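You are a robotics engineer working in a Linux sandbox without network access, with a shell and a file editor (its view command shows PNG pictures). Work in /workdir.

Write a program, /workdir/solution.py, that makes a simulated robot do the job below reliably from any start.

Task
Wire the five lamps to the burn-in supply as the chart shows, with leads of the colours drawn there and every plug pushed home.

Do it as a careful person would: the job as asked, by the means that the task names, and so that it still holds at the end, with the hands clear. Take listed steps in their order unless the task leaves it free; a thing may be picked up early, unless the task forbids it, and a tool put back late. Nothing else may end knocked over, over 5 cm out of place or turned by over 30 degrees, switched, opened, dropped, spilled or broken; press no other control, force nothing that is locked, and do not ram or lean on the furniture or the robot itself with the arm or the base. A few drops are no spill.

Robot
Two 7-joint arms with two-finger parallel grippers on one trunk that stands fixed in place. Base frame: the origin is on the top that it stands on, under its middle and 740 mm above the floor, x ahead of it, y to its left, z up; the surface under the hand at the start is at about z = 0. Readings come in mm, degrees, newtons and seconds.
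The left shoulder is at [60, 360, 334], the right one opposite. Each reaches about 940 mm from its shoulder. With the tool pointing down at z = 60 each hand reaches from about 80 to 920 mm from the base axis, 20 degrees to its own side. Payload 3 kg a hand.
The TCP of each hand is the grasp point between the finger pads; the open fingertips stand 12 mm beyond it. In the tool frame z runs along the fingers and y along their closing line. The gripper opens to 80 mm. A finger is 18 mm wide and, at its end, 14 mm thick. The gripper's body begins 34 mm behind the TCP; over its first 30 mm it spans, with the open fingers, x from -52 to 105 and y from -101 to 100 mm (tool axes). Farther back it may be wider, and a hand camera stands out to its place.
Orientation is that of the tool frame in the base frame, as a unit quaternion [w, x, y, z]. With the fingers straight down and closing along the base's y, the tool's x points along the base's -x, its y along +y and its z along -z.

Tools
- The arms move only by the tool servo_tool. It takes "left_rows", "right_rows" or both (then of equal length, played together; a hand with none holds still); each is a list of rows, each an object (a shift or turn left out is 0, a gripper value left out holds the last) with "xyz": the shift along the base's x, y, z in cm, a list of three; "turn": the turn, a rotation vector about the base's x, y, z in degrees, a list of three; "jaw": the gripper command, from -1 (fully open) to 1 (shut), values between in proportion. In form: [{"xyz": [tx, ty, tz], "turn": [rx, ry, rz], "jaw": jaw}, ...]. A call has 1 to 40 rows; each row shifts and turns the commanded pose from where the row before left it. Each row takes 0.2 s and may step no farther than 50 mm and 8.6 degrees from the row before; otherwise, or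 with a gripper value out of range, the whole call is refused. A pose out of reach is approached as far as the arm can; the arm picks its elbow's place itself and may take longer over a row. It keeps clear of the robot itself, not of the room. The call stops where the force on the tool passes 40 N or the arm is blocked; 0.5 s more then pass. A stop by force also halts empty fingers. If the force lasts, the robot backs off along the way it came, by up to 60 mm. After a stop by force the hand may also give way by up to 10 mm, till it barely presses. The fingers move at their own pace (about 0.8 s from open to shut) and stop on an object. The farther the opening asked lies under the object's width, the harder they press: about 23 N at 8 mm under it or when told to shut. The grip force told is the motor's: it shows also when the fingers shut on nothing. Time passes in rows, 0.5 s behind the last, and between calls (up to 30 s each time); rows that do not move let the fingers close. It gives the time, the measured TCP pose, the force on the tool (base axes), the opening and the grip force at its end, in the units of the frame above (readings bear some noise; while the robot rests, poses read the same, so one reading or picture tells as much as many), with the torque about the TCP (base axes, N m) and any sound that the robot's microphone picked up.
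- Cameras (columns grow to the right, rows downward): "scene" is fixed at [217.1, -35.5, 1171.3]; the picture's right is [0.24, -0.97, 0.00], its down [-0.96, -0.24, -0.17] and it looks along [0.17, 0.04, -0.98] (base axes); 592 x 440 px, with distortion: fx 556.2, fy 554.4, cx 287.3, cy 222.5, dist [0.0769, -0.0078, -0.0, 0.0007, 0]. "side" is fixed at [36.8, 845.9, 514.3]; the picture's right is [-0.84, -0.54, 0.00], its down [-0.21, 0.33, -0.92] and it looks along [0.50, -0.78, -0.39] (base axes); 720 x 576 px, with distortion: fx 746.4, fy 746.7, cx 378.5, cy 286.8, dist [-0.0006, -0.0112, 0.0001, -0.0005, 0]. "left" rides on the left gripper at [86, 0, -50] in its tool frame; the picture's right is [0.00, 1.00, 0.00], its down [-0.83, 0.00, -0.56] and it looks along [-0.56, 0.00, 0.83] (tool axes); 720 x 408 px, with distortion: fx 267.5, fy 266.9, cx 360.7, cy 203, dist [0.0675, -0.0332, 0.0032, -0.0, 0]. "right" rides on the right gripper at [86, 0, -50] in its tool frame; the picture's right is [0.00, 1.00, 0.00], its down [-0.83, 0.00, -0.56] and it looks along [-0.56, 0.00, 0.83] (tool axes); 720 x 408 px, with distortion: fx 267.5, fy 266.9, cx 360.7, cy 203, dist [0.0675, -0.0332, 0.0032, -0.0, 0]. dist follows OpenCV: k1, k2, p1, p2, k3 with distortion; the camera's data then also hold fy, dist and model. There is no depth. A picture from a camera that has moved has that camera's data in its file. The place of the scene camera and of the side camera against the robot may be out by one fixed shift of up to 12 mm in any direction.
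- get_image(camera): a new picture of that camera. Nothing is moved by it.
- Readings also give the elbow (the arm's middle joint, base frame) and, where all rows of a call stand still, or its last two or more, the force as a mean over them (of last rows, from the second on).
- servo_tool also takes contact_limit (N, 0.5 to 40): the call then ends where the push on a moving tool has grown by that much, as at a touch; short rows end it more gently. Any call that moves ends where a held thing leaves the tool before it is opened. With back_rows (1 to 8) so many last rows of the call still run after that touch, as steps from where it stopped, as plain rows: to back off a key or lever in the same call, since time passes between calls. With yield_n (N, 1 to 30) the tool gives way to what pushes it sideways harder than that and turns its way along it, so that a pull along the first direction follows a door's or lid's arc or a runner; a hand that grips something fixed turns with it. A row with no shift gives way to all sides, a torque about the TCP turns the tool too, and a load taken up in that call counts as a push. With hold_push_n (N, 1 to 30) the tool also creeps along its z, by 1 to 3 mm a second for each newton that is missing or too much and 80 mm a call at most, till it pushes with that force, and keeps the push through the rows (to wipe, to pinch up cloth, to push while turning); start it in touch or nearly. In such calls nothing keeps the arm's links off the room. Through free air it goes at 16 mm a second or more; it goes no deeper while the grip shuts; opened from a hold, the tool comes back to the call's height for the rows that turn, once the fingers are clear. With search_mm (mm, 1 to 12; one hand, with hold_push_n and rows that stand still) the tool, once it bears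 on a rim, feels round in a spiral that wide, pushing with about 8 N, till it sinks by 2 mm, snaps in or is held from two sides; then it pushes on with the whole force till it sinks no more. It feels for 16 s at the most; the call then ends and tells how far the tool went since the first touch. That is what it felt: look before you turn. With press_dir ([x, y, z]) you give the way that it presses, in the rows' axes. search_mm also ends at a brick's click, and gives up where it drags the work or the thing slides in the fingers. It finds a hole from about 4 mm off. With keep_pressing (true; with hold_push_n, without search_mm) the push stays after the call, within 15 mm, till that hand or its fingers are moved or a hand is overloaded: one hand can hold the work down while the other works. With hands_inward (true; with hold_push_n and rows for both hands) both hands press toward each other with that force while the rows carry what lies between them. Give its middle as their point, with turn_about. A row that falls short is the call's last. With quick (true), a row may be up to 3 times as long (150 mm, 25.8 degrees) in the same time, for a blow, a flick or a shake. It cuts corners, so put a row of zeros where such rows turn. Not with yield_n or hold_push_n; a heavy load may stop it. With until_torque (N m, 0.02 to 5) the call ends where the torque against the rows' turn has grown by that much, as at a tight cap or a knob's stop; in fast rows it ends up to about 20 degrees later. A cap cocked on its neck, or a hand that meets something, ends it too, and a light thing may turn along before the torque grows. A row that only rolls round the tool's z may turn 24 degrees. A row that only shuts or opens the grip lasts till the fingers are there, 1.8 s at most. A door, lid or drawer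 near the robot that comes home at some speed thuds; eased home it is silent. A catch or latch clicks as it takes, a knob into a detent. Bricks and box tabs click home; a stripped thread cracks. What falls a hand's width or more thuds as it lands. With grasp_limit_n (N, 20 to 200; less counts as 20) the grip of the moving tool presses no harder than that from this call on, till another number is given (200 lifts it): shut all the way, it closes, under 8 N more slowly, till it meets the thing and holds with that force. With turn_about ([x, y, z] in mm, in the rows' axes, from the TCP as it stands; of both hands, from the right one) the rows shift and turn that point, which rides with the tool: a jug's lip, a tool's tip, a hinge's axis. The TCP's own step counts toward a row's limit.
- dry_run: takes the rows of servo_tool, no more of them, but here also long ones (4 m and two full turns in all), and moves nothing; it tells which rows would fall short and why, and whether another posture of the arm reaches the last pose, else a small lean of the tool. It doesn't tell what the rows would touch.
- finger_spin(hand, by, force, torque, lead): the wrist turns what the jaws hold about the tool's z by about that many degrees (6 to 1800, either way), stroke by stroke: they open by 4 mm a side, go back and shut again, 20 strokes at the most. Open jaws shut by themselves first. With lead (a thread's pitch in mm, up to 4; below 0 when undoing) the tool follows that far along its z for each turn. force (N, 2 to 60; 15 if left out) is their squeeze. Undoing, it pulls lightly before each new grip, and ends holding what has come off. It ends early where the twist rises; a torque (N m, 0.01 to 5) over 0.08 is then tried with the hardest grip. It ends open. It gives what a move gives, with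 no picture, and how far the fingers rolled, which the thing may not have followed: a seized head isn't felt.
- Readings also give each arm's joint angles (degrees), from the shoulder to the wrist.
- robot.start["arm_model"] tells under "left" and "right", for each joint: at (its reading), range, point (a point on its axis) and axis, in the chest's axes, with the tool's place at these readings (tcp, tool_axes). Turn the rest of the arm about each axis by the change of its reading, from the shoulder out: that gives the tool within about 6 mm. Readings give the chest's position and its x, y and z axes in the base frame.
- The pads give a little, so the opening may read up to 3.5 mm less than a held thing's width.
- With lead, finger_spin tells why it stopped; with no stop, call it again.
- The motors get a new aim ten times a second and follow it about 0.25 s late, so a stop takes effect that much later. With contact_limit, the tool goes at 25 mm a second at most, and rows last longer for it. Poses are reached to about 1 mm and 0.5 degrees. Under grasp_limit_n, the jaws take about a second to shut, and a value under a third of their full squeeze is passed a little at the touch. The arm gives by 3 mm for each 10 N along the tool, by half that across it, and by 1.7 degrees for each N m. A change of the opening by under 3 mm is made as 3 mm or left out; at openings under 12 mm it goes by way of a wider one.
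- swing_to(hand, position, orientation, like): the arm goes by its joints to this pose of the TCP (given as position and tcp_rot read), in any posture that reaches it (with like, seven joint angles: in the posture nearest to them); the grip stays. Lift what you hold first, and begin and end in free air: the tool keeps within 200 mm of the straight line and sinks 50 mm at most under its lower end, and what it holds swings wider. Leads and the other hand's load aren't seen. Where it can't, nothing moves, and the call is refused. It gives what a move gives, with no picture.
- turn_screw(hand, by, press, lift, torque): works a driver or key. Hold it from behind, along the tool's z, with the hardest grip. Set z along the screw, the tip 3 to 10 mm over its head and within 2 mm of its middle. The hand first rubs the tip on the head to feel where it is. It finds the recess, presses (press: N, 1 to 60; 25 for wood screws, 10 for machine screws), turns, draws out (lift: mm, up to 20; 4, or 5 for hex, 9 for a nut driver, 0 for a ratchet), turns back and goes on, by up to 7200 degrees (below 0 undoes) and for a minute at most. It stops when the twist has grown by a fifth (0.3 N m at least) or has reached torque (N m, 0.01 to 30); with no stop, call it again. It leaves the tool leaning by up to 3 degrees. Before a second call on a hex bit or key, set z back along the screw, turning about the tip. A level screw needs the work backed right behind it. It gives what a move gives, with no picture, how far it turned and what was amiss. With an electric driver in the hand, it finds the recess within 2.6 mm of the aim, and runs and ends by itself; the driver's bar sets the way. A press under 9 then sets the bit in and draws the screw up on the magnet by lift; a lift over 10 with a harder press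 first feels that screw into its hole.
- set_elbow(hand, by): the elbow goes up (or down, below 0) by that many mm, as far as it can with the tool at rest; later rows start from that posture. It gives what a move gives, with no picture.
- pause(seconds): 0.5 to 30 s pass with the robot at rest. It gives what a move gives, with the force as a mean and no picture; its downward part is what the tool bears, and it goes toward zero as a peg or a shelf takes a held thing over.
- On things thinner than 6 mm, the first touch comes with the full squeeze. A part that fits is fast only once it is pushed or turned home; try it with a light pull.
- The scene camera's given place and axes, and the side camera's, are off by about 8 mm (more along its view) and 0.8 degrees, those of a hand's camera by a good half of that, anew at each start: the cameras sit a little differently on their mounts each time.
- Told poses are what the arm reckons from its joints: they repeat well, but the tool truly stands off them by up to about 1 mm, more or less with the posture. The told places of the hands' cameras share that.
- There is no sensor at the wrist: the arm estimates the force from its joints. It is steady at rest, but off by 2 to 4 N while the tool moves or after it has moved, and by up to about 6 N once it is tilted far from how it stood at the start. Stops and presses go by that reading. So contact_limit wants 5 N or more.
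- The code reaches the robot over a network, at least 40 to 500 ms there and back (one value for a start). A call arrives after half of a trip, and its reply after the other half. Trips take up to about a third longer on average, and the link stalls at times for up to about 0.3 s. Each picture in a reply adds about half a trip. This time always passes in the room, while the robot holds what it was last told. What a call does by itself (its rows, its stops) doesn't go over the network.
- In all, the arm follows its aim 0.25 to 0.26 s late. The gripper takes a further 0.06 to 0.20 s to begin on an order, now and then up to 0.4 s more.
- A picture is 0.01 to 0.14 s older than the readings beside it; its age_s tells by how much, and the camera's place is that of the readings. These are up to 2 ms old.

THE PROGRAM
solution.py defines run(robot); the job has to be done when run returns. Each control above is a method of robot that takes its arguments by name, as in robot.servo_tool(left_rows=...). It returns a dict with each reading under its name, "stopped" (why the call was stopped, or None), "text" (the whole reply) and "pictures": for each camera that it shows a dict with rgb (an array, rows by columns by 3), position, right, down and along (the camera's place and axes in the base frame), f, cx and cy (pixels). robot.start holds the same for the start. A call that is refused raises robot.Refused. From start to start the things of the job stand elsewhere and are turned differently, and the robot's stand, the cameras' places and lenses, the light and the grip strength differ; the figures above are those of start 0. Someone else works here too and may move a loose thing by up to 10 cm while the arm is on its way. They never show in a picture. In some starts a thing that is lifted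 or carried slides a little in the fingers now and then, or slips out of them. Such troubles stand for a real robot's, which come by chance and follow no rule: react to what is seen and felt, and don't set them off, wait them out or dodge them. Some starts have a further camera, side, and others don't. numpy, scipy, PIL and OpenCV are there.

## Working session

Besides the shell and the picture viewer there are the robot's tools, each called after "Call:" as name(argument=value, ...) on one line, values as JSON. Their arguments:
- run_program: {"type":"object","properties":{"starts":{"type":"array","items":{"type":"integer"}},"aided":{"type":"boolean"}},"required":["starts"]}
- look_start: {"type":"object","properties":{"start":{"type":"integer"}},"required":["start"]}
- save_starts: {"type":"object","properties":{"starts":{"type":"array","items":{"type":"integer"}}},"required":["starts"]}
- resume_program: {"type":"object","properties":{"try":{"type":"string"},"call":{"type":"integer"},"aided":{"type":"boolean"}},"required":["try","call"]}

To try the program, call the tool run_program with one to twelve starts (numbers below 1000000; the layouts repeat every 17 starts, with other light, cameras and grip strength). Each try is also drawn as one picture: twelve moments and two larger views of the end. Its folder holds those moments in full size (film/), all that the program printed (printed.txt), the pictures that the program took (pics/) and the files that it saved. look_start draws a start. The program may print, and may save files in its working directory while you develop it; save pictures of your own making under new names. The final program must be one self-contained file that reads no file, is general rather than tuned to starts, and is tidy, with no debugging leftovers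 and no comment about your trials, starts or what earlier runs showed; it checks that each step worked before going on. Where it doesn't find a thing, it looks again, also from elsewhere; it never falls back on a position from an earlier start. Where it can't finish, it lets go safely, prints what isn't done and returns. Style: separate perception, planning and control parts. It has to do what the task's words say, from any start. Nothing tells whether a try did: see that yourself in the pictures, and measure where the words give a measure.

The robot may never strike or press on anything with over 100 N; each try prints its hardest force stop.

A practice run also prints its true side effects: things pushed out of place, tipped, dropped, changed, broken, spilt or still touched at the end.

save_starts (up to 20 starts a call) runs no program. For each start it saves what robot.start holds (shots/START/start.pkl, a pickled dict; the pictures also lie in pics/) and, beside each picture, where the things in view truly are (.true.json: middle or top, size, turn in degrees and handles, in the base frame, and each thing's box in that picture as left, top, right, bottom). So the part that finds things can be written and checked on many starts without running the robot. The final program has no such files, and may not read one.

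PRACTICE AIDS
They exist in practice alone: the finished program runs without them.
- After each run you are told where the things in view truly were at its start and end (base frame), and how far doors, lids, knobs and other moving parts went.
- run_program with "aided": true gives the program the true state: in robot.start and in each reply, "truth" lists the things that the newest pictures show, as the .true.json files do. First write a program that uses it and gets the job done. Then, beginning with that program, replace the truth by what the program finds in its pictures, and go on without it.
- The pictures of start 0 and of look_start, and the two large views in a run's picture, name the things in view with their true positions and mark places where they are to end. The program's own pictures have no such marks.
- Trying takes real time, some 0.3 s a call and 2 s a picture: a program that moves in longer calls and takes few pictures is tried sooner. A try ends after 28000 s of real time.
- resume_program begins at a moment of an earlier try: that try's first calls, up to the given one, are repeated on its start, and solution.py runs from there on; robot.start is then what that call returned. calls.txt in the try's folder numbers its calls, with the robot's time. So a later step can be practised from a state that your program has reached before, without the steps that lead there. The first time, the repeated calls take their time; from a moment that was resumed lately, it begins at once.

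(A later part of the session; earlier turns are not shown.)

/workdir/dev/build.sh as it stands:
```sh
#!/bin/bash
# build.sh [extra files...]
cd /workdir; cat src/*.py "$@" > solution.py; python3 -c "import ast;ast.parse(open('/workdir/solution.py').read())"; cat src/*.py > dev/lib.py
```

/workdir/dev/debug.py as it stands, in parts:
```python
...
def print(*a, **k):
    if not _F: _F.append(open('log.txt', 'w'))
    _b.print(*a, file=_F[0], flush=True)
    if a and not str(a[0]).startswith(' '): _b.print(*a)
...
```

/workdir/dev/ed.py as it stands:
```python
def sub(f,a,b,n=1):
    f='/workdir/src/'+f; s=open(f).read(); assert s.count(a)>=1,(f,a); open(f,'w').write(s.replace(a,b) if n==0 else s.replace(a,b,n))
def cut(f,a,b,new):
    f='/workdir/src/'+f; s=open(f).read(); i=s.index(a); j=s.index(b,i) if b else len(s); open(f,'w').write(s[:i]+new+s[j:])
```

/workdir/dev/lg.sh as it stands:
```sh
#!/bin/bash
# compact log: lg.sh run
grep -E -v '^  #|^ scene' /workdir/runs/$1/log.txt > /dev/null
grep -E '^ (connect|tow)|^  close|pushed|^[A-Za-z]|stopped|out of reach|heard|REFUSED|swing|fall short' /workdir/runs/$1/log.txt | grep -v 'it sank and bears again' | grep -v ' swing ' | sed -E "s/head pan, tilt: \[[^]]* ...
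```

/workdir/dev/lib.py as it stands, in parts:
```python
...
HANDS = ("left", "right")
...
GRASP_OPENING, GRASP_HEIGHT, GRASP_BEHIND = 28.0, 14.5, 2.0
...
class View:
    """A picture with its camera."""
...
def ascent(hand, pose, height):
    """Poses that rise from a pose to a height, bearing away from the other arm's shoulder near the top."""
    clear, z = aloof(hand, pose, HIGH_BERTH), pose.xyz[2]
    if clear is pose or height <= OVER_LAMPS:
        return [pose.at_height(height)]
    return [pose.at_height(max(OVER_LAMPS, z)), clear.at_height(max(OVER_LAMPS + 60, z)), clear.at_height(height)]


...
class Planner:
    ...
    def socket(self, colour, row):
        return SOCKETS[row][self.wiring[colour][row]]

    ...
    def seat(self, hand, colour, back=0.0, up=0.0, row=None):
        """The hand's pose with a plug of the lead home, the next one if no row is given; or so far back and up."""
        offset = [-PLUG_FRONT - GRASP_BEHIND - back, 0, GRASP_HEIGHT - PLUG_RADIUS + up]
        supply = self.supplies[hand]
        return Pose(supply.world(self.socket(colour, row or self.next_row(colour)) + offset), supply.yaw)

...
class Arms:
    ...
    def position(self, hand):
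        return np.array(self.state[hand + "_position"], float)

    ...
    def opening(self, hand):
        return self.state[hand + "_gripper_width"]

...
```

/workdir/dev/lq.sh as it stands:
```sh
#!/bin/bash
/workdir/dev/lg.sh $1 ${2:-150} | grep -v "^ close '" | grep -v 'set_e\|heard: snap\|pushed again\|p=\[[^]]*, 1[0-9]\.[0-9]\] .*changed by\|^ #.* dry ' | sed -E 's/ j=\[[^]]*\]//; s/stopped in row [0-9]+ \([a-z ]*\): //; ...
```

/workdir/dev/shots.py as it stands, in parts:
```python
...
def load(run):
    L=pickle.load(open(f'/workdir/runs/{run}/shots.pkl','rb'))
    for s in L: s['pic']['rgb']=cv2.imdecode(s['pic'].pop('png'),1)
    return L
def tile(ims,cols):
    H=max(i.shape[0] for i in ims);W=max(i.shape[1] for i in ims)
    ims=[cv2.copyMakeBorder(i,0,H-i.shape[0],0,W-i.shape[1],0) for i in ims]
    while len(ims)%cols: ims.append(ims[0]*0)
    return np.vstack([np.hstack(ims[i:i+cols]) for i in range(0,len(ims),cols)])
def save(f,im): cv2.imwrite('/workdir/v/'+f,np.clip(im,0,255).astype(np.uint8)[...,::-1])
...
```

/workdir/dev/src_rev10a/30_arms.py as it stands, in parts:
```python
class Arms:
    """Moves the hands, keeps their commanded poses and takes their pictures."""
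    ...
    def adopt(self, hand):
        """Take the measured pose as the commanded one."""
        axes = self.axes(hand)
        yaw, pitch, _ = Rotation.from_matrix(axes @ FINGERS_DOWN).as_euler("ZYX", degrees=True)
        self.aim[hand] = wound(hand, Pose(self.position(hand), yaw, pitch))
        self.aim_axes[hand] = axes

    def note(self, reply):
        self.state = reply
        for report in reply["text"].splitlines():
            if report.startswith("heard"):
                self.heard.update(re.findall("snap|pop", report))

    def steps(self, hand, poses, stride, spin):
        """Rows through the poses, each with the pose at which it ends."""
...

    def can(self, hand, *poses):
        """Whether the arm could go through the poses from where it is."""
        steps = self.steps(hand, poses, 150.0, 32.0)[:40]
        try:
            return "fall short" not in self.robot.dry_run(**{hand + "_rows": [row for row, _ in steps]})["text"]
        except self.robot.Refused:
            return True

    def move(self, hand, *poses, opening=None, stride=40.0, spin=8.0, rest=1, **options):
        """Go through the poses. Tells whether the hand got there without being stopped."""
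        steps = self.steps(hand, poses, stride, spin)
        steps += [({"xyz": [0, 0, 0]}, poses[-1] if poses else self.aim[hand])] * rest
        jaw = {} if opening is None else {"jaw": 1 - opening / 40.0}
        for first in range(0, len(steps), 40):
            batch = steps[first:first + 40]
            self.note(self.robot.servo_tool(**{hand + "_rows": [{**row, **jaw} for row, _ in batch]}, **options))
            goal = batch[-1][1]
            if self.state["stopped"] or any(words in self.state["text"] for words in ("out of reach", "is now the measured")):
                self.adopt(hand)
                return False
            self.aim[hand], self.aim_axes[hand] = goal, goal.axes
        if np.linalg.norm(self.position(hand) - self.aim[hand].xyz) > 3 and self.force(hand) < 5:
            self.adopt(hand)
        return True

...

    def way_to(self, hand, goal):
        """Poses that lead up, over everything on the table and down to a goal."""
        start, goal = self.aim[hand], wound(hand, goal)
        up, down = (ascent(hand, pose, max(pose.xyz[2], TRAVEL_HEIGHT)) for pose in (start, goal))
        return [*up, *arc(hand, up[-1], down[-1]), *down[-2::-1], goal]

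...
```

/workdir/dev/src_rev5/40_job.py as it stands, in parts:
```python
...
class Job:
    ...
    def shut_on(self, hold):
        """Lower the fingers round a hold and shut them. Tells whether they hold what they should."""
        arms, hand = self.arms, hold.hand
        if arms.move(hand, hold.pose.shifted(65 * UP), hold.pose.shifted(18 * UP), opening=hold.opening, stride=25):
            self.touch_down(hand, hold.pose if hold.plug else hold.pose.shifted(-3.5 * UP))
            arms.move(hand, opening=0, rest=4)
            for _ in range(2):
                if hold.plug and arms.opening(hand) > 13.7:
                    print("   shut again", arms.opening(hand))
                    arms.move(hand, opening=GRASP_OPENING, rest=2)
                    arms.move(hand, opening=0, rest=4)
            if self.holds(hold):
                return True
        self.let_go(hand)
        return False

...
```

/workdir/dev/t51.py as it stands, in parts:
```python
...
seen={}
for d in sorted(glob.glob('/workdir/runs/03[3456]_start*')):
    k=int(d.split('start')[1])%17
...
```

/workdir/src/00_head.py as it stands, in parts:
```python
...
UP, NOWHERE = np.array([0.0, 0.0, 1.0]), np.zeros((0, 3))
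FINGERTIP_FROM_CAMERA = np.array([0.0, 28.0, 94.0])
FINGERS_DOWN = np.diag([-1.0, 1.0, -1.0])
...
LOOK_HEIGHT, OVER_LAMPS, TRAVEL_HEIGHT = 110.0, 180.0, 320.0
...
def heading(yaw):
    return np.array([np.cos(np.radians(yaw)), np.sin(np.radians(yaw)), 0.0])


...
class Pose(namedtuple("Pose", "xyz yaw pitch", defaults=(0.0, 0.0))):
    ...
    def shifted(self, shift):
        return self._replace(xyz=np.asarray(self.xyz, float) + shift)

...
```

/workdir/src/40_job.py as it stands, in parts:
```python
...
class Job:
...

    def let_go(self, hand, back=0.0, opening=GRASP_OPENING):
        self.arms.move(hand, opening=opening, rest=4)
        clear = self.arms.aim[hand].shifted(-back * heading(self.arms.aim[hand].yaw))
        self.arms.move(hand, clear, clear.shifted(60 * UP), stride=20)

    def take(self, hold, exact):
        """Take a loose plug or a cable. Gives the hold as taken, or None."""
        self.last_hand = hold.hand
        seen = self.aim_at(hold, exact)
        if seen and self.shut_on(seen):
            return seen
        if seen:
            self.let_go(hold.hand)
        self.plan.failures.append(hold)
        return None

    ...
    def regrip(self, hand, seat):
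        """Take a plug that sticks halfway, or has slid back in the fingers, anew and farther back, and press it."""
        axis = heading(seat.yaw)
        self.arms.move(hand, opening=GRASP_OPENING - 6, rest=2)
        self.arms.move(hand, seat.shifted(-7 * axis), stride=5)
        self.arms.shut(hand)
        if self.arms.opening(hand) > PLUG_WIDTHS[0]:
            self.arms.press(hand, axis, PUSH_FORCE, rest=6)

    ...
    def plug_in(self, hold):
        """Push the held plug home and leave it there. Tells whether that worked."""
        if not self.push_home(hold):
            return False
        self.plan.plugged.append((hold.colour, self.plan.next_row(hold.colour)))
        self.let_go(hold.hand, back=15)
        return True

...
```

View /workdir/v/a.png

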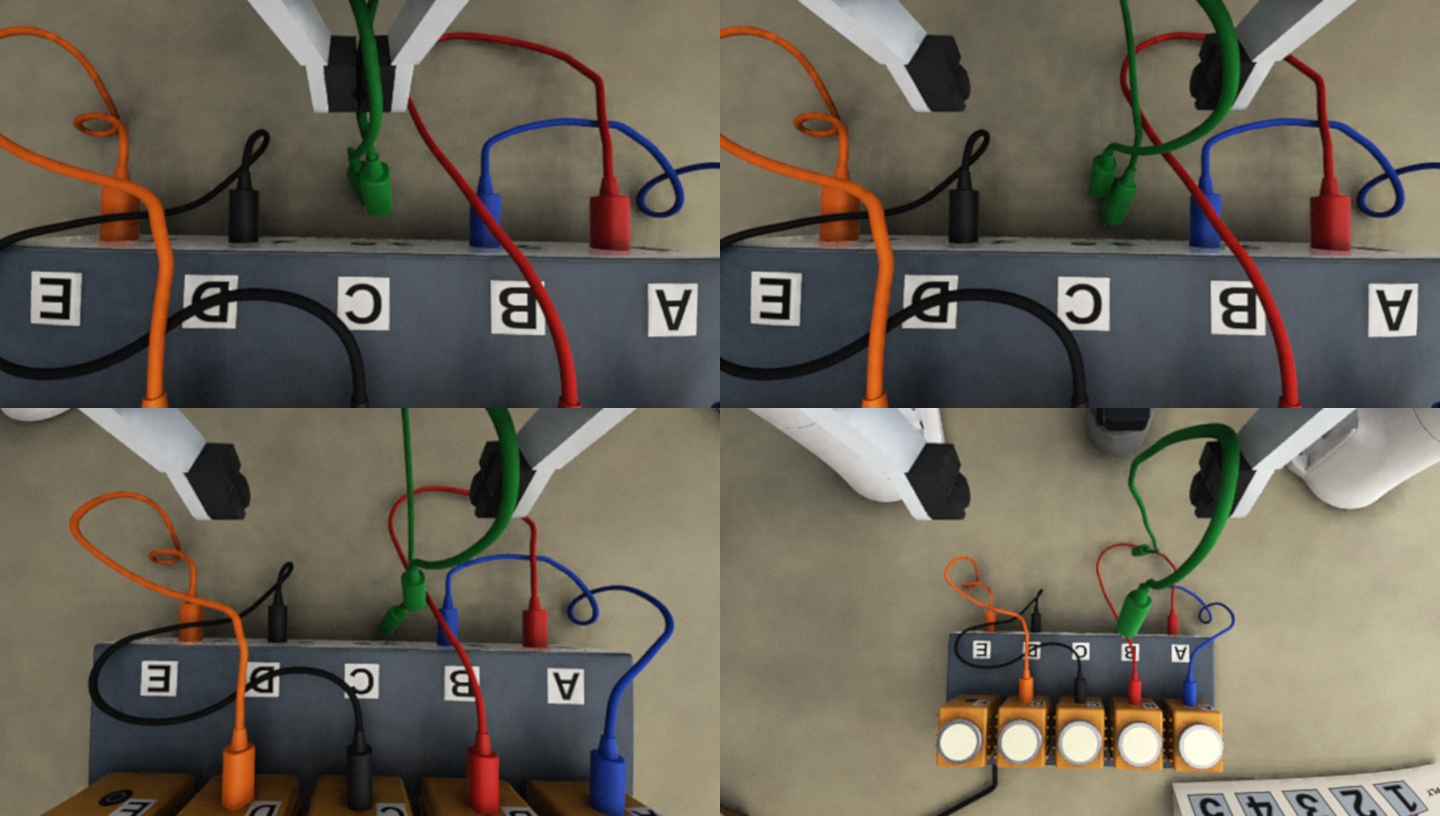

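View /workdir/v/c.png

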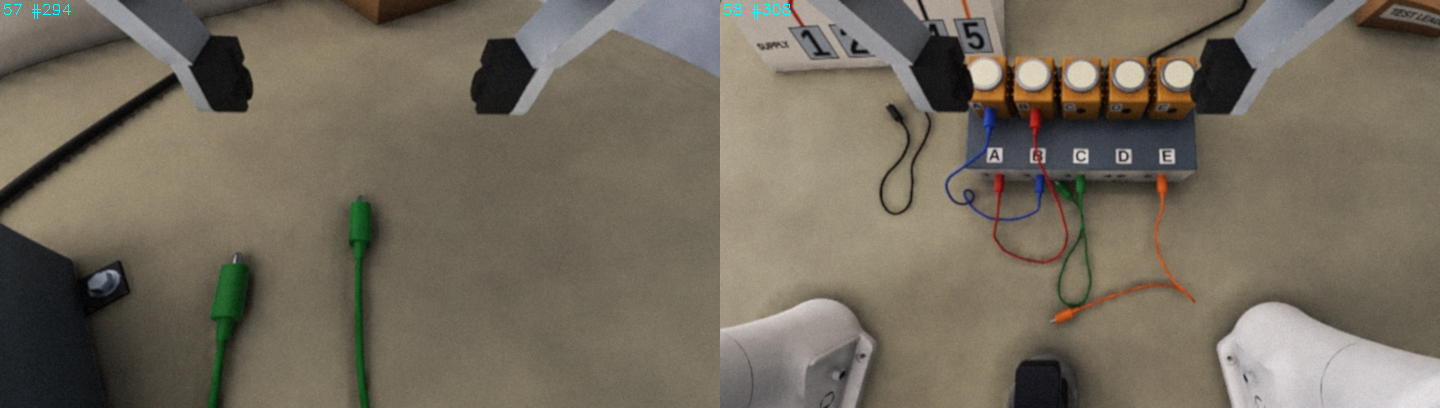

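```bash
cd /workdir; grep -n -B24 -A3 'FAILED push orange' runs/037_start130/log.txt | sed -E 's/ j=\[[^]]*\]//; s/head pan, tilt: \[[^]]*\]//' | cut -c1-200; grep -h 'pushed' runs/037_*/log.txt | awk -F'[][]' '{print $2}' | awk '{printf "%.0f ", $1}'; echo; grep -h 'pushed [a-z]* [lr]' runs/035_*/log.txt | awk -F'[][]' '{print $2}' | awk '{printf "%.0f ", $1}'
```

```text
276-  close Hold(colour='orange', hand='right', pose=Pose(xyz=array([ 482. , -355.2,   14.5]), yaw=-32.9896272588806, pitch=0.0), opening=28.0, cost=0.2708530177855044, place=array([ 483.7, -356.3,   
277-  #231 servo r t=847 p=[482.6, -354.7, 33.4] F=[-0.5, 1.2, -0.4] w=27.6
278-  #232 servo r t=848 p=[482.8, -354.7, 21.6] F=[-1.2, 1.0, 0.0] w=27.6
279-  #233 servo r t=851 p=[482.2, -355.0, 15.6] F=[-1.5, 2.8, -0.7] w=27.6
280-  #234 servo r t=853 p=[482.2, -355.0, 15.6] F=[-1.4, 1.6, -1.2] w=12.7
281-  #235 servo r t=907 p=[204.5, 129.7, 360.9] F=[0.4, 1.1, -0.3] w=12.5
282-  #236 set_e r t=909 p=[204.7, 129.6, 360.8] F=[0.3, 1.6, -0.6] w=12.5 right hand out of reach, approached as far as the arm can: row 1
283-  #237 servo r t=926 p=[289.4, -180.5, 108.9] F=[-1.2, 1.5, -1.0] w=12.5
284-  #238 servo r t=931 p=[289.6, -180.3, 49.0] F=[-1.4, 2.2, -0.7] w=12.5
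285-  #239 servo r t=933 p=[301.0, -180.9, 48.4] F=[0.3, 1.1, -1.0] w=12.5
286-  #240 servo r t=943 p=[309.0, -179.6, 48.4] F=[-2.6, 2.0, -0.1] w=12.7 the right tool went since the first touch: [1.4, 0.6, -0.4] stopped in row 3 (right hand): it sank and bears again, or is he
287-  #241 servo r t=945 p=[309.3, -179.6, 47.8] F=[-22.3, 1.1, 2.9] w=12.7
288-  #242 servo r t=947 p=[308.7, -179.7, 44.8] F=[-20.9, 0.0, 4.9] w=12.7
289-  #243 servo r t=950 p=[308.1, -179.6, 41.9] F=[-21.2, -1.6, 3.1] w=12.7
290-  #244 servo r t=952 p=[307.7, -179.4, 39.0] F=[-19.9, -2.0, 0.4] w=12.7
291-  #245 servo r t=957 p=[309.8, -179.6, 46.3] F=[-22.2, 0.5, 1.2] w=12.7
292-  #246 servo r t=959 p=[312.0, -179.8, 49.1] F=[-21.0, 0.3, 4.2] w=12.7
293-REGRIP
294-  #247 servo r t=961 p=[312.0, -179.8, 49.1] F=[0.0, 1.4, -1.5] w=21.6
295-  #248 servo r t=962 p=[313.4, -180.4, 47.8] F=[-0.2, 0.2, -0.8] w=21.6
296-  #249 servo r t=964 p=[313.4, -180.2, 47.7] F=[-0.7, 0.5, -0.3] w=12.7
297-  #250 servo r t=966 p=[314.5, -180.2, 47.7] F=[-24.4, 2.9, 4.7] w=12.7
298-  #251 servo r t=968 p=[294.2, -180.3, 47.5] F=[-0.7, 1.2, -0.5] w=12.7
299-   pushed orange right [-20.2   0.6   0. ] 0
300:FAILED push orange
301-  #252 dry every row is in reach
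302- landing Pose(xyz=array([ 550. , -500. ,   15.5]), yaw=-7.105427357601002e-15, pitch=0.0)
303-  #253 servo r t=1010 p=[299.5, -516.2, 362.1] F=[-1.0, 1.6, -1.6] w=12.7
1 2 2 3 1 1 3 1 1 4 1 -0 2 2 2 2 1 2 0 2 -0 2 1 -0 2 3 1 3 1 2 2 2 2 2 2 2 0 1 0 2 0 -0 1 1 0 1 1 1 3 4 2 1 -1 3 2 1 0 -6 2 2 2 -3 1 1 1 2 1 0 4 3 3 2 2 3 -1 2 2 1 3 1 1 1 1 3 2 3 1 2 3 1 2 3 3 2 -4 -20 0 2 -4 1 2 -0 2 -0 2 3 1 3 0 3 3 0 1 0 1 1 1 2 2 3 3 4 3 
-1 1 1 1 2 -0 2 -0 1 -0 0 -0 1 -0 1 2 1 0 3 2 1 2 0 -0 2 2 2 2 1 1 2 1 2 -1 -2 1 2 3 1 -0 1 1 2 2 1 1 0 -1 -0 5 2 0 -1 2 3 0 2 -0 3 1 1 -0 5 0 1 2 3 1 1 2 0 -1 2 2 2 3 2 1 2 0 2 2 3 1 6 -1 2 -0 1 0 -1 1 1 0 -0 2 2 2 3 0 -1 3 -0 -1 4 2 2 -0 2 2 1 1 2 2 1 2 0 2 2 2 3 -1 
```

```bash
cd /workdir; cat >> src/13_leads.py <<'E'
def disc(width):
    return cv2.getStructuringElement(cv2.MORPH_ELLIPSE, (width, width))


def hangs_on_fingers(view):
    """Whether a cable hangs on the wide-open fingers of a raised hand: it shows as a thick line next to a fingertip."""
    ink = cv2.GaussianBlur(view.rgb.min(axis=-1), None, 1.0)
    lines = (ink < 0.55 * cv2.morphologyEx(ink, cv2.MORPH_CLOSE, disc(29))).astype(np.uint8)
    _, labels, boxes, _ = cv2.connectedComponentsWithStats(cv2.morphologyEx(lines, cv2.MORPH_OPEN, disc(7)))
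    near = np.zeros_like(lines)
    for side in (-1, 1):
        cv2.circle(near, (int(view.centre[0] + side * FINGER_COLUMN), int(view.finger_row) + 25), 65, 1, -1)
    return any(np.hypot(*boxes[label, 2:4]) > 60 for label in np.unique(labels[near > 0]) if label)


E
sed -i 's/^FINGERTIP_FROM_CAMERA = .*/FINGERTIP_FROM_CAMERA, FINGER_COLUMN = np.array([0.0, 28.0, 94.0]), 135/' src/00_head.py; dev/build.sh; cd dev; cat > t52.py <<'E'
from lib import *; from shots import *; import sys,glob,json
pos=[];n=0;ims=[]
for d in sorted(glob.glob('/workdir/runs/'+sys.argv[1])):
    run=d.split('/')[-1]; L=load(run)
    for k,s in enumerate(L):
        h=s['cam']
        if s['state'][h+'_position'][2]>315 and s['state'][h+'_gripper_width']>75:
            n+=1; v=View(s['pic'])
            if hangs_on_fingers(v):
                pos.append((run,k,s['by'][-20:])); a=v.rgb[::-1,::-1].copy(); cv2.putText(a,f"{run} {k}",(2,400),0,.7,(0,255,255),2); ims.append(cv2.resize(a,None,fx=.5,fy=.5))
print(n,len(pos))
if ims: save('a.png',tile(ims[::max(1,len(ims)//24)][:24],4))
p=dict(L[0]['pic'])
for t in 'bcd':
    p['rgb']=cv2.imread(f'/workdir/runs/038_start130/z_{t}_left.png')[...,::-1].copy(); print(t,hangs_on_fingers(View(p)))
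E
python3 t52.py '037_*'
```

```text
561 314
b True
c True
d True
```

View /workdir/v/a.png

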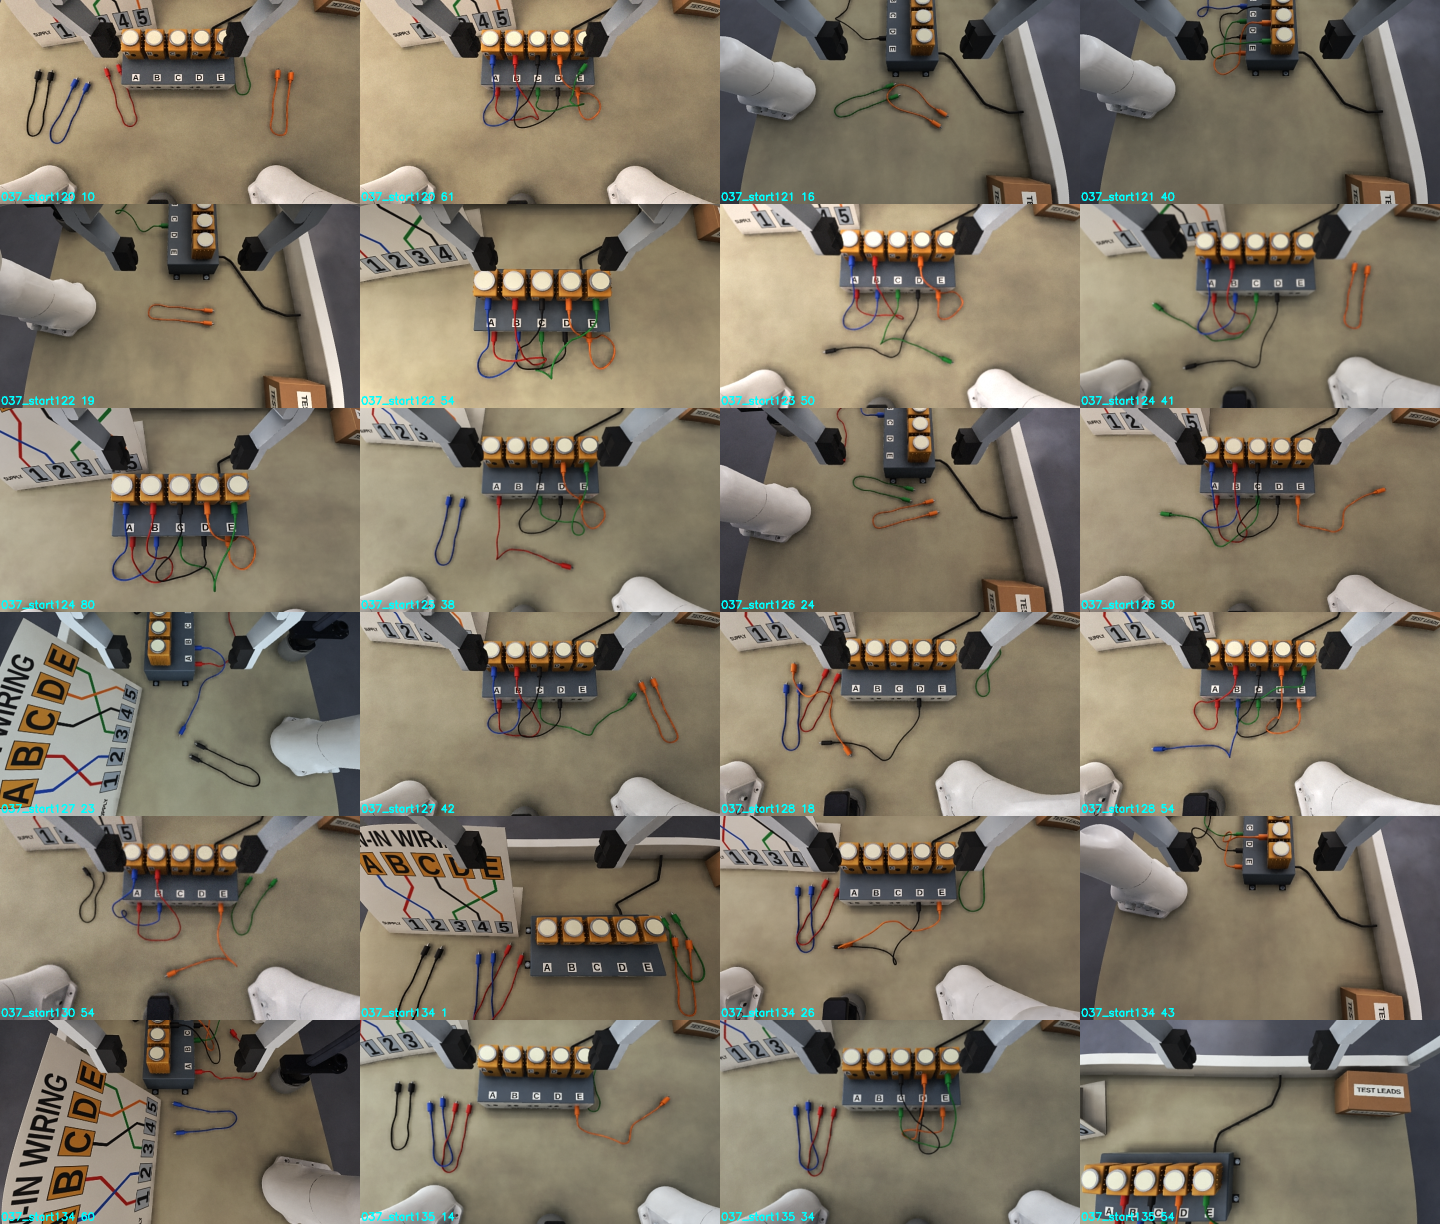

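```bash
cd /workdir; python3 - <<'E'
import glob,re,collections
tot=collections.Counter()
for d in sorted(glob.glob('runs/0[23]*_start*')):
    try: log=open(d+'/log.txt').read().split('\n')
    except: continue
    if int(d[5:8])<27: continue
    act='';since=0;lastw=None;rel=None
    for l in log:
        if l.startswith((' connect',' tow','UNPLUG',' reseat')):
            act=l.split()[0]+(' cable p'+re.search(r'pitch=(-?\d+)',l)[1] if 'plug=None' in l else ''); tot[act]+=1; slip=False
        if l.startswith('SLIP'): slip=True
        m=re.match(r'  #(\d+) (servo|swing) (\w) t=(\d+) p=\[([^]]*)\] F=\[[^]]*\] w=([\d.]+)',l)
        if m:
            w=float(m[6]); z=float(m[5].split(',')[2])
            if ('thud' in l or 'pop' in l) and w>20 and z>130 and not slip or ('thud' in l and w>20 and z<60 and not slip): print(d[5:],m[1],act,'w',w,m[5],re.search('heard[^a-z]*([a-z, ]*)',l)[1][:20])
print(tot)
E
```

```text
031_start66 327 tow cable p0 w 80.0 270.1, -150.5, 379.7 thud, thud
031_start71 448 tow cable p32 w 80.0 444.3, -50.2, 327.3 thud
035_start100 205 tow cable p0 w 79.3 270.0, -149.2, 380.5 thud stops so far
036_start111 149 tow cable p0 w 79.9 271.3, -149.7, 379.7 thud
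036_start117 279 UNPLUG w 79.6 269.7, -150.7, 380.0 pop, pop
036_start117 281 UNPLUG w 79.6 379.8, 199.7, 380.2 thud
037_start120 361 tow cable p-15 w 79.9 319.8, -47.8, 381.2 thud
037_start130 434 reseat w 27.8 310.1, -49.9, 48.3 thud, thud
037_start134 145 tow cable p0 w 79.9 269.9, -150.2, 380.5 thud
Counter({'connect': 788, 'reseat': 371, 'tow cable p0': 133, 'UNPLUG': 44, 'tow': 37, 'tow cable p-15': 29, 'tow cable p32': 16, 'tow cable p18': 16})
```

```bash
cd /workdir; python3 - <<'E'
exec(open('/workdir/dev/ed.py').read())
cut('13_leads.py','def disc(width)',None,'')
sub('00_head.py','FINGERTIP_FROM_CAMERA, FINGER_COLUMN = np.array([0.0, 28.0, 94.0]), 135','FINGERTIP_FROM_CAMERA = np.array([0.0, 28.0, 94.0])')
sub('30_arms.py','    def way_to(','''    def shed(self, hand):
        """Raise an open hand and roll it to both sides, so that a cable that lies over a finger slides off."""
        self.move(hand, *ascent(hand, self.aim[hand]._replace(pitch=0.0), TRAVEL_HEIGHT + 20), opening=80)
        axis, tip = heading(self.aim[hand].yaw), [8.0] * 7
        rolls = tip + [0.0] * 4 + [-roll for roll in 2 * tip] + [0.0] * 4 + tip
        self.note(self.robot.servo_tool(**{hand + "_rows": [{"turn": (roll * axis).tolist()} for roll in rolls]}))
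        self.adopt(hand)

    def way_to(''')
E
cat > dev/x_t.py <<'E'

def run(robot):
    arms = Arms(robot)
    def snap(tag):
        cv2.imwrite(f'z_{tag}_left.png', robot.get_image(camera='left')['pictures']['left']['rgb'][..., ::-1])
    arms.move('left', opening=80, rest=4)
    arms.move('left', arms.aim['left'].shifted(60*UP), stride=20); snap('a')
    arms.move('left', *ascent('left', arms.aim['left']._replace(pitch=0.0), TRAVEL_HEIGHT + 20), opening=80); snap('b'); print(arms.state['text'])
    arms.shed('left'); snap('c'); print(arms.state['text'])
E
dev/build.sh dev/x_t.py
```

```text
(no output)
```

Call:
resume_program(try="037_start130", call=426)

```text
start 130: the program ran to its end; ended at 1726 s after 8 calls; force stops 0; side effects: none; picture: runs/039_start130/film.png
truly, at the start (base frame, mm): red lead middle [257.0, 167.0, 4.0]; red plug middle [360.0, 226.0, 7.0], turned -74.0 degrees; red plug middle [373.0, 184.0, 7.0], turned -74.0 degrees; blue lead middle [168.0, 155.0, 3.0]; blue plug middle [279.0, 199.0, 7.0], turned -79.0 degrees; blue plug middle [288.0, 156.0, 7.0], turned -79.0 degrees; green lead middle [314.0, -265.0, 4.0]; green plug middle [421.0, -290.0, 7.0], turned -123.0 degrees; green plug middle [420.0, -336.0, 7.0], turned -119.0 degrees; black lead middle [355.0, 253.0, 3.0]; black plug middle [448.0, 278.0, 7.0], turned -53.0 degrees; black plug middle [475.0, 243.0, 7.0], turned -53.0 degrees; orange lead middle [372.0, -308.0, 3.0]; orange plug middle [483.0, -355.0, 7.0], turned -124.0 degrees; orange plug middle [458.0, -391.0, 7.0], turned -123.0 degrees; wiring chart middle [636.0, 306.0, 133.0], turned -86.0 degrees
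truly, at the end (base frame, mm): red lead middle [256.0, 23.0, 38.0]; red plug middle [316.0, 80.0, 40.0], turned -90.0 degrees; red plug middle [396.0, 15.0, 98.0], turned -90.0 degrees; blue lead middle [297.0, 105.0, 45.0]; blue plug middle [396.0, 80.0, 99.0], turned 92.0 degrees; blue plug middle [316.0, 15.0, 40.0], turned -91.0 degrees; green lead middle [214.0, -58.0, 7.0]; green plug middle [308.0, -4.0, 7.0], turned 67.0 degrees; green plug middle [283.0, -76.0, 9.0], turned -83.0 degrees; black lead middle [330.0, -138.0, 68.0]; black plug middle [395.0, -51.0, 99.0], turned 92.0 degrees; black plug middle [315.0, -115.0, 41.0], turned -90.0 degrees; orange lead middle [279.0, -184.0, 62.0]; orange plug middle [316.0, -180.0, 40.0], turned -143.0 degrees; orange plug middle [396.0, -115.0, 99.0], turned -87.0 degrees
clock: 1716.6
left_position: [267.5, -53.5, 340.3]
left_tcp_rot: [0.0, 1.0, 0.01, 0.0]
left_contact_force: [1.3, 0.7, -1.3]
left_torque: [-0.03, 0.06, 0.0]
left_gripper_width: 79.4
left_grip_force: 0.1
left_joint angles: [20.1, -19.8, 40.3, 133.4, 14.3, 62.7, -126.8]
left_elbow: [-3.1, 326.0, 653.1]
right_position: [170.4, -769.9, 559.8]
right_tcp_rot: [-0.001, 0.257, 0.966, 0.0]
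right_contact_force: [-0.4, 1.8, 1.0]
right_torque: [-0.28, -0.1, -0.14]
right_gripper_width: 79.9
right_grip_force: 0.0
right_joint angles: [-71.5, -21.8, -2.5, 107.8, -1.0, 94.1, -44.2]
right_elbow: [43.9, -321.9, 658.0]
left joints allow a turn about the tool's z of: [90.0, -270.0]
chest position: [0.1, -0.0, 334.0]
chest axes: [[1.0, 0.0, 0.0], [0.0, 1.0, 0.0], [0.0, 0.0, 1.0]]
heard: thud
clock: 1725.9
left_position: [267.5, -52.8, 340.0]
left_tcp_rot: [0.0, 1.0, 0.012, 0.001]
left_contact_force: [-0.9, -0.3, -1.0]
left_torque: [0.08, -0.14, 0.06]
left_gripper_width: 79.4
left_grip_force: 0.2
left_joint angles: [19.8, -20.1, 40.5, 133.6, 14.5, 62.6, -126.8]
left_elbow: [-5.1, 326.1, 652.0]
right_position: [170.4, -769.9, 559.8]
right_tcp_rot: [-0.001, 0.257, 0.966, 0.0]
right_contact_force: [-0.9, 1.9, -0.6]
right_torque: [-0.3, -0.17, -0.11]
right_gripper_width: 79.9
right_grip_force: 0.0
right_joint angles: [-71.5, -21.8, -2.6, 107.8, -1.0, 94.1, -44.2]
right_elbow: [43.9, -323.0, 657.9]
left joints allow a turn about the tool's z of: [90.0, -270.0]
chest position: [0.1, -0.0, 334.0]
chest axes: [[1.0, 0.0001, 0.0], [-0.0001, 1.0, 0.0], [0.0, 0.0, 1.0]]
```

```bash
cd /workdir; for r in 037_start134:14[1-5] 035_start100:20[1-5] 037_start120:3[56][7-901] ; do grep "#${r#*:} " runs/${r%:*}/log.txt | cut -c1-100; echo; done; cat > dev/x_t.py <<'E'

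def run(robot):
    arms = Arms(robot); h = min(HANDS, key=lambda h: arms.position(h)[2])
    def snap(tag):
        cv2.imwrite(f'z_{tag}.png', robot.get_image(camera=h)['pictures'][h]['rgb'][..., ::-1])
    snap('a')
    arms.move(h, *ascent(h, arms.aim[h]._replace(pitch=0.0), TRAVEL_HEIGHT + 20), opening=80); snap('b'); print(re.findall('heard.*',arms.state['text']))
    arms.shed(h); snap('c'); print(re.findall('heard.*|.*reach.*',arms.state['text']), arms.state[h+'_joint angles'])
E
dev/build.sh dev/x_t.py
```

```text
  #141 servo r t=538 p=[250.6, -77.8, 60.7] F=[0.5, 0.3, -1.7] w=36.0 j=[-34, -39, 108, 158, 79, 37,
  #142 servo r t=540 p=[250.3, -77.8, 61.8] F=[-0.2, -0.2, -2.3] w=0.0 j=[-34, -38, 108, 158, 79, 38
  #143 servo r t=542 p=[250.3, -77.8, 61.8] F=[-0.2, -0.2, -2.4] w=27.9 j=[-34, -38, 108, 158, 79, 3
  #144 servo r t=544 p=[250.2, -77.1, 121.8] F=[0.1, 0.0, -2.8] w=27.9 j=[-16, -39, 86, 161, 65, 44,
  #145 servo r t=548 p=[269.9, -150.2, 380.5] F=[0.6, 0.4, -1.0] w=79.9 j=[-3, -40, 30, 141, 26, 100

  #201 servo l t=733 p=[263.9, 74.1, 13.5] F=[1.0, 0.2, 1.4] w=32.5 j=[-69, -29, 140, 153, 78, 19, -
  #202 servo l t=735 p=[263.7, 74.3, 13.3] F=[1.5, 0.2, 0.9] w=0.0 j=[-69, -29, 140, 153, 78, 19, -9
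  #203 servo l t=737 p=[263.7, 74.3, 13.3] F=[1.4, 0.3, 0.9] w=28.1 j=[-69, -29, 140, 153, 78, 19, -
  #204 servo l t=739 p=[264.0, 73.8, 73.3] F=[2.1, -0.3, -0.5] w=28.1 j=[-50, -17, 116, 160, 51, 19,
  #205 servo l t=745 p=[270.0, -149.2, 380.5] F=[1.8, 1.0, -0.8] w=79.3 j=[-50, -35, 91, 100, 50, 10

  #350 servo l t=1319 p=[255.0, -192.4, 109.1] F=[0.0, 0.1, -1.3] w=79.9 j=[-51, -42, 126, 122, 38, 
  #351 image left shot71
  #357 dry every row is in reach
  #358 servo l t=1350 p=[209.5, 78.1, 103.5] F=[-0.8, 0.5, 1.8] w=2.5 j=[-71, 4, 132, 161, -7, 36, -
  #359 servo l t=1352 p=[209.5, 78.1, 103.3] F=[-0.5, 1.5, 1.5] w=79.9 j=[-71, 4, 132, 161, -8, 36, 
  #360 servo l t=1354 p=[209.6, 78.8, 163.9] F=[-0.7, 0.9, -1.1] w=79.9 j=[-77, 18, 136, 160, -18, 5
  #361 servo l t=1363 p=[319.8, -47.8, 381.2] F=[0.1, -0.7, -0.9] w=79.9 j=[-78, 6, 130, 114, 15, 85
  #367 servo r t=1380 p=[429.0, -399.8, 380.0] F=[0.7, 0.9, 0.5] w=79.7 j=[-27, -38, 26, 146, -5, 67
  #368 image right shot74
  #369 swing r t=1384 p=[170.8, -770.0, 560.3] F=[0.4, 0.6, 0.7] w=79.7 j=[-71, -22, -3, 108, -1, 94
```

Call:
resume_program(try="037_start134", call=144)

```text
start 134: the program ran to its end; ended at 552 s after 6 calls; force stops 0; side effects: none; picture: runs/040_start134/film.png
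truly, at the start (base frame, mm): red lead middle [282.0, 126.0, 4.0]; red plug middle [406.0, 101.0, 7.0], turned -113.0 degrees; red plug middle [374.0, 59.0, 7.0], turned -107.0 degrees; blue lead middle [262.0, 157.0, 3.0]; blue plug middle [378.0, 189.0, 7.0], turned -85.0 degrees; blue plug middle [381.0, 144.0, 7.0], turned -87.0 degrees; green lead middle [386.0, -461.0, 4.0]; green plug middle [493.0, -421.0, 7.0], turned -73.0 degrees; green plug middle [506.0, -463.0, 7.0], turned -73.0 degrees; black lead middle [288.0, 360.0, 3.0]; black plug middle [408.0, 356.0, 7.0], turned -102.0 degrees; black plug middle [398.0, 313.0, 7.0], turned -103.0 degrees; orange lead middle [305.0, -431.0, 3.0]; orange plug middle [425.0, -434.0, 7.0], turned -102.0 degrees; orange plug middle [416.0, -477.0, 7.0], turned -102.0 degrees; wiring chart middle [553.0, 274.0, 133.0], turned -93.0 degrees
truly, at the end (base frame, mm): red lead middle [282.0, 127.0, 4.0]; red plug middle [406.0, 101.0, 7.0], turned -113.0 degrees; red plug middle [375.0, 59.0, 7.0], turned -110.0 degrees; blue lead middle [262.0, 158.0, 3.0]; blue plug middle [378.0, 189.0, 7.0], turned -85.0 degrees; blue plug middle [381.0, 145.0, 7.0], turned -89.0 degrees; green lead middle [386.0, -411.0, 3.0]; green plug middle [492.0, -410.0, 7.0], turned -104.0 degrees; green plug middle [505.0, -456.0, 7.0], turned -96.0 degrees; black lead middle [196.0, -122.0, 21.0]; black plug middle [316.0, -215.0, 40.0], turned -90.0 degrees; black plug middle [193.0, 41.0, 7.0], turned 3.0 degrees; orange lead middle [289.0, -127.0, 19.0]; orange plug middle [315.0, -280.0, 41.0], turned -92.0 degrees; orange plug middle [225.0, -39.0, 8.0], turned 149.0 degrees
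['heard: thud']
['right hand out of reach, approached as far as the arm can: row 6 (row 6: joint 4 at its end (1 is at the shoulder); short by 0.0 mm and 6.0 degrees)'] [8.9, -83.0, 47.6, 173.8, 83.2, 63.2, 28.5]
```

Call:
resume_program(try="037_start120", call=360)

```text
start 120: the program ran to its end; ended at 1367 s after 6 calls; force stops 0; side effects: none; picture: runs/041_start120/film.png
truly, at the start (base frame, mm): red lead middle [338.0, 140.0, 3.0]; red plug middle [441.0, 202.0, 7.0], turned -70.0 degrees; red plug middle [457.0, 160.0, 7.0], turned -70.0 degrees; blue lead middle [284.0, 329.0, 3.0]; blue plug middle [402.0, 310.0, 7.0], turned -110.0 degrees; blue plug middle [387.0, 268.0, 7.0], turned -110.0 degrees; green lead middle [449.0, -272.0, 3.0]; green plug middle [572.0, -262.0, 7.0], turned -109.0 degrees; green plug middle [558.0, -304.0, 7.0], turned -109.0 degrees; black lead middle [310.0, 426.0, 3.0]; black plug middle [430.0, 439.0, 7.0], turned -94.0 degrees; black plug middle [426.0, 395.0, 7.0], turned -94.0 degrees; orange lead middle [311.0, -394.0, 3.0]; orange plug middle [431.0, -395.0, 7.0], turned -101.0 degrees; orange plug middle [423.0, -439.0, 7.0], turned -101.0 degrees; wiring chart middle [670.0, 254.0, 133.0], turned -79.0 degrees
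truly, at the end (base frame, mm): red lead middle [316.0, 12.0, 46.0]; red plug middle [446.0, 15.0, 98.0], turned 90.0 degrees; red plug middle [365.0, 81.0, 40.0], turned -93.0 degrees; blue lead middle [318.0, 82.0, 36.0]; blue plug middle [446.0, 80.0, 98.0], turned 86.0 degrees; blue plug middle [366.0, 15.0, 40.0], turned -90.0 degrees; green lead middle [257.0, 7.0, 21.0]; green plug middle [277.0, 144.0, 10.0], turned -159.0 degrees; green plug middle [365.0, -50.0, 40.0], turned -91.0 degrees; black lead middle [255.0, -104.0, 28.0]; black plug middle [366.0, -115.0, 40.0], turned -91.0 degrees; black plug middle [292.0, -224.0, 9.0], turned -138.0 degrees; orange lead middle [338.0, -195.0, 35.0]; orange plug middle [366.0, -180.0, 40.0], turned -90.0 degrees; orange plug middle [444.0, -116.0, 97.0], turned 92.0 degrees
['heard: thud']
[] [-55.1, 69.3, 131.2, 151.8, -44.6, 88.8, -144.7]
```

```bash
cd /workdir; python3 - <<'E'
exec(open('/workdir/dev/ed.py').read())
A='30_arms.py'; J='40_job.py'
cut(A,'    def can(','    def move(','''    def reaches(self, hand, rows):
        """Whether the arm could go through the rows. Ways too long to be tried out pass."""
        try:
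            return "fall short" not in self.robot.dry_run(**{hand + "_rows": rows})["text"]
        except self.robot.Refused:
            return True

    def can(self, hand, *poses):
        """Whether the arm could go through the poses from where it is."""
        return self.reaches(hand, [row for row, _ in self.steps(hand, poses, 150.0, 32.0)[:40]])

''')
cut(A,'    def shed(','    def way_to(','''    def shed(self, hand):
        """Raise the open hand, upright, and roll it to both sides, so that a cable that lies over a finger slides off."""
        self.move(hand, *ascent(hand, self.aim[hand]._replace(pitch=0.0), TRAVEL_HEIGHT + 20), opening=80)
        rolls = [8.0] * 6 + [0.0] * 4 + [-8.0] * 12 + [0.0] * 4 + [8.0] * 6
        rows = [{"turn": (roll * heading(self.aim[hand].yaw)).tolist()} for roll in rolls]
        if self.reaches(hand, rows):
            self.note(self.robot.servo_tool(**{hand + "_rows": rows}))
            self.adopt(hand)

''')
cut(J,'    def let_go(','    def take(','''    def let_go(self, hand, opening=GRASP_OPENING):
        """Leave what a hand holds on the table."""
        self.arms.move(hand, opening=opening, rest=4)
        self.arms.move(hand, self.arms.aim[hand].shifted(60 * UP), stride=20)
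        self.arms.shed(hand)

    def back_off(self, hand):
        """Leave a plug in its socket."""
        self.arms.move(hand, opening=GRASP_OPENING, rest=4)
        clear = self.arms.aim[hand].shifted(-15 * heading(self.arms.aim[hand].yaw))
        self.arms.move(hand, clear, clear.shifted(60 * UP), stride=20)

''')
sub(J,'self.let_go(hold.hand, back=15)','self.back_off(hold.hand)',0)
sub(J,'''        self.arms.move(hand, seat.shifted(-7 * axis), stride=5)
''','''        for _ in range(2):
            self.arms.move(hand, seat.shifted(-5 * axis), stride=5)
''')
E
grep -n 'let_go\|back_off' src/*.py; dev/build.sh dev/debug.py; sed -n '/def withdraw/,/^def run/p' src/40_job.py
```

```text
src/40_job.py:126:    def let_go(self, hand, opening=GRASP_OPENING):
src/40_job.py:132:    def back_off(self, hand):
src/40_job.py:145:            self.let_go(hold.hand)
src/40_job.py:180:        self.let_go(hold.hand, opening=GRASP_OPENING if hold.plug else 80)
src/40_job.py:189:        self.let_go(hand)
src/40_job.py:277:        self.back_off(hold.hand)
src/40_job.py:313:        self.back_off(hold.hand)
    def withdraw(self):
        for hand in (self.last_hand, other(self.last_hand)):
            if self.arms.opening(hand) < GRASP_OPENING - 8:
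                self.release(hand)
            self.arms.park(hand)


def run(robot):
```

```bash
cd /workdir; for r in 135 120 124; do echo == $r; dev/lq.sh 037_start$r 125 | grep -v 'STOPPED\|pushed' | sed -E 's/, cost.*(supply|lamp)/ \1/'; done
```

```text
== 135
 connect 'orange', 'right', [ 465.5, -235.5, 14.5], yaw=-28.6), opening=60.0 supply [ 431.7 -408.3 7.
 connect 'black', 'left', [436.5, 515. , 14.5], yaw=1.7) supply [ 204.5 -213.2 7. ]
 connect 'orange', 'right', [ 408.1, -387.2, 14.5], yaw=-47.4) lamp None
 connect 'green', 'right', [ 556.5, -193.8, 14.5], yaw=-27.1), opening=60.0 supply [ 283.7 -285.8 7. 
 connect 'green', 'left', [ 293.9, -303. , 14.5], yaw=-102.1) lamp None
 connect 'black', 'left', [ 207.4, -184.2, 14.5], yaw=-100.1) lamp None
 connect 'blue', 'left', [370.5, 402.8, 14.5], yaw=12.9) supply [ 198.3 -194.8 7. ]
 connect 'red', 'left', [393.1, 376. , 14.5], yaw=13.4) supply [424.5 508.5 7. ]
 connect 'red', 'left', [402.2, 477.2, 14.5], yaw=68.3) lamp None
UNPLUG ('red', 'lamp')
 #258 servo l t=940 p=[411.9, 115.0, 105.0] w=13.1 heard: pop
UNPLUG ('blue', 'supply')
 #295 servo r t=1043 p=[335.8, 116.8, 47.0] w=13.1 heard: pop
 connect 'blue', 'left', [ 181.8, -148.8, 14.5], yaw=-197.2) supply [425. 443.5 7. ]
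 connect 'blue', 'left', [392.6, 415.6, 14.5], yaw=53.7) lamp None
 connect 'red', 'left', [460.7, 391.7, 14.5], yaw=45.3) lamp None
inspect 0
done in 14 clock 1469
real time 777 cpu 35
== 120
 tow 'red', 'right', [280.5, 141.7, 13. ], yaw=20.7), cost=2.6, yaw=20.7, ahead=163.0)
 #41 servo r t=98 p=[280.4, 141.8, 12.2] w=27.7 the force on
 connect 'red', 'left', [179.8, 52.3, 14.5], yaw=-44.5) supply [ 218.1 -182.3 7. ]
 connect 'blue', 'left', [385. , 268.7, 14.5], yaw=-18.0) supply [400.5 350.1 7. ]
 connect 'blue', 'left', [377.6, 329.9, 14.5], yaw=68.9) lamp None
 connect 'red', 'left', [ 226.7, -179.9, 14.5], yaw=-95.4) lamp None
 connect 'black', 'left', [426.9, 438.1, 14.5], yaw=-3.7) supply [197.5 193.7 7. ]
 connect 'orange', 'right', [ 429.6, -394.5, 14.5], yaw=-9.6) supply [ 428.3 -508.2 7. ]
 connect 'orange', 'right', [ 396.9, -485.9, 14.5], yaw=-63.4) lamp None
 connect 'green', 'right', [ 556.9, -302.2, 14.5], yaw=-29.9), opening=32.0 supply [ 170.9 -219.1 7. 
 tow 'green', 'left', [ 231.7, -138.4, 13. ], yaw=-130.4), cost=1.9, yaw=229.5, ahead=-67.0)
 #243 servo l t=954 p=[230.5, -139.1, 13.0] w=27.7 the force 
 #247 servo l t=979 p=[344.1, 211.6, 109.1] w=2.9 the forc
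FAILED lay green
PUTBACK green the force on the tool changed by as much as was asked; the commanded pose now li
 connect 'green', 'left', [175. , -52.5, 14.5], yaw=-235.1) lamp None
 #275 servo l t=1069 p=[173.3, -51.9, 16.4] w=28.1 the force
PUTBACK green None
FAILED lay green
 #279 servo l t=1094 p=[416.2, -180.3, 88.2] w=5.8 the force on 
 connect 'black', 'right', [188.7, 140.8, 14.5], yaw=89.4) lamp None
UNPLUG ('black', 'lamp')
 #333 servo r t=1256 p=[413.9, -50.2, 105.8] w=13.3 heard: pop
 tow 'green', 'left', [ 254.8, -192.8, 14.7], yaw=-10.8, pitch=-15.0), cost=3.2, yaw=349.1, ahead=103.0)
 #354 servo l t=1326 p=[254.3, -189.9, 14.0] w=27.5 the forc
 #361 servo l t=1363 p=[319.8, -47.8, 381.2] w=79.9 heard: thud
 connect 'green', 'right', [158.6, 54.4, 14.5], yaw=231.0), opening=32.0 lamp None
 tow 'black', 'left', [ 241.3, -172. , 14.7], yaw=-62.1, pitch=-15.0), cost=2.6, yaw=297.8, ahead=67.0)
 #398 servo l t=1485 p=[244.5, -177.3, 14.1] w=68.0 the for
 connect 'black', 'right', [ 425.1, -350.4, 14.5], yaw=-56.1) lamp None
inspect 0
done in 17 clock 1731
real time 867 cpu 42
== 124
 connect 'red', 'right', [332.1, 228. , 14.5], yaw=35.7), opening=48.0 supply [ 217.6 -200.9 7. ]
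 connect 'blue', 'left', [394. , 269.6, 14.5], yaw=-4.7) supply [378.8 343.2 7. ]
 connect 'blue', 'right', [348.1, 325.9, 14.5], yaw=66.6) lamp None
 connect 'red', 'left', [ 194.9, -179.5, 14.5], yaw=-87.4) lamp None
 tow 'green', 'left', [ 284.8, -310.4, 14.9], yaw=14.1, pitch=18.0), cost=3.2, yaw=14.1, ahead=145.0)
 #131 servo l t=500 p=[287.5, -310.7, 14.6] w=28.3 the force on
 connect 'green', 'left', [378.9, 319.4, 14.5], yaw=-28.2) supply [290.9 289.5 7. ]
 connect 'black', 'left', [410.2, 441.7, 14.5], yaw=-4.8) supply [121.3 178.3 7. ]
 tow 'black', 'right', [130. , 69.6, 14.7], yaw=248.3, pitch=-15.0), opening=52.0, cost=5.2, yaw=272.3, ahead=-67.0)
 close None
MISSED black
 tow 'black', 'right', [136.8, 141.2, 14.5], yaw=77.7), opening=79, cost=4.2, yaw=101.7)
 close None
MISSED black
 tow 'black', 'right', [129.9, 86.8, 14.7], yaw=260.9, pitch=-15.0), opening=48.0, cost=4.6, yaw=272.9, ahead=-49.0)
 #257 servo r t=1007 p=[129.7, 86.3, 14.3] w=52.1 the force
 connect 'black', 'right', [ 401.9, -346.8, 14.5], yaw=-10.3) lamp None
 connect 'orange', 'right', [ 423.6, -386. , 14.5], yaw=-13.3) supply [ 437.3 -488.2 7. ]
 connect 'orange', 'right', [ 404.3, -473.3, 14.5], yaw=-55.8) lamp None
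 connect 'green', 'right', [294.4, 264.8, 14.5], yaw=53.2) lamp None
inspect 0
done in 14 clock 1532
real time 729 cpu 39
```

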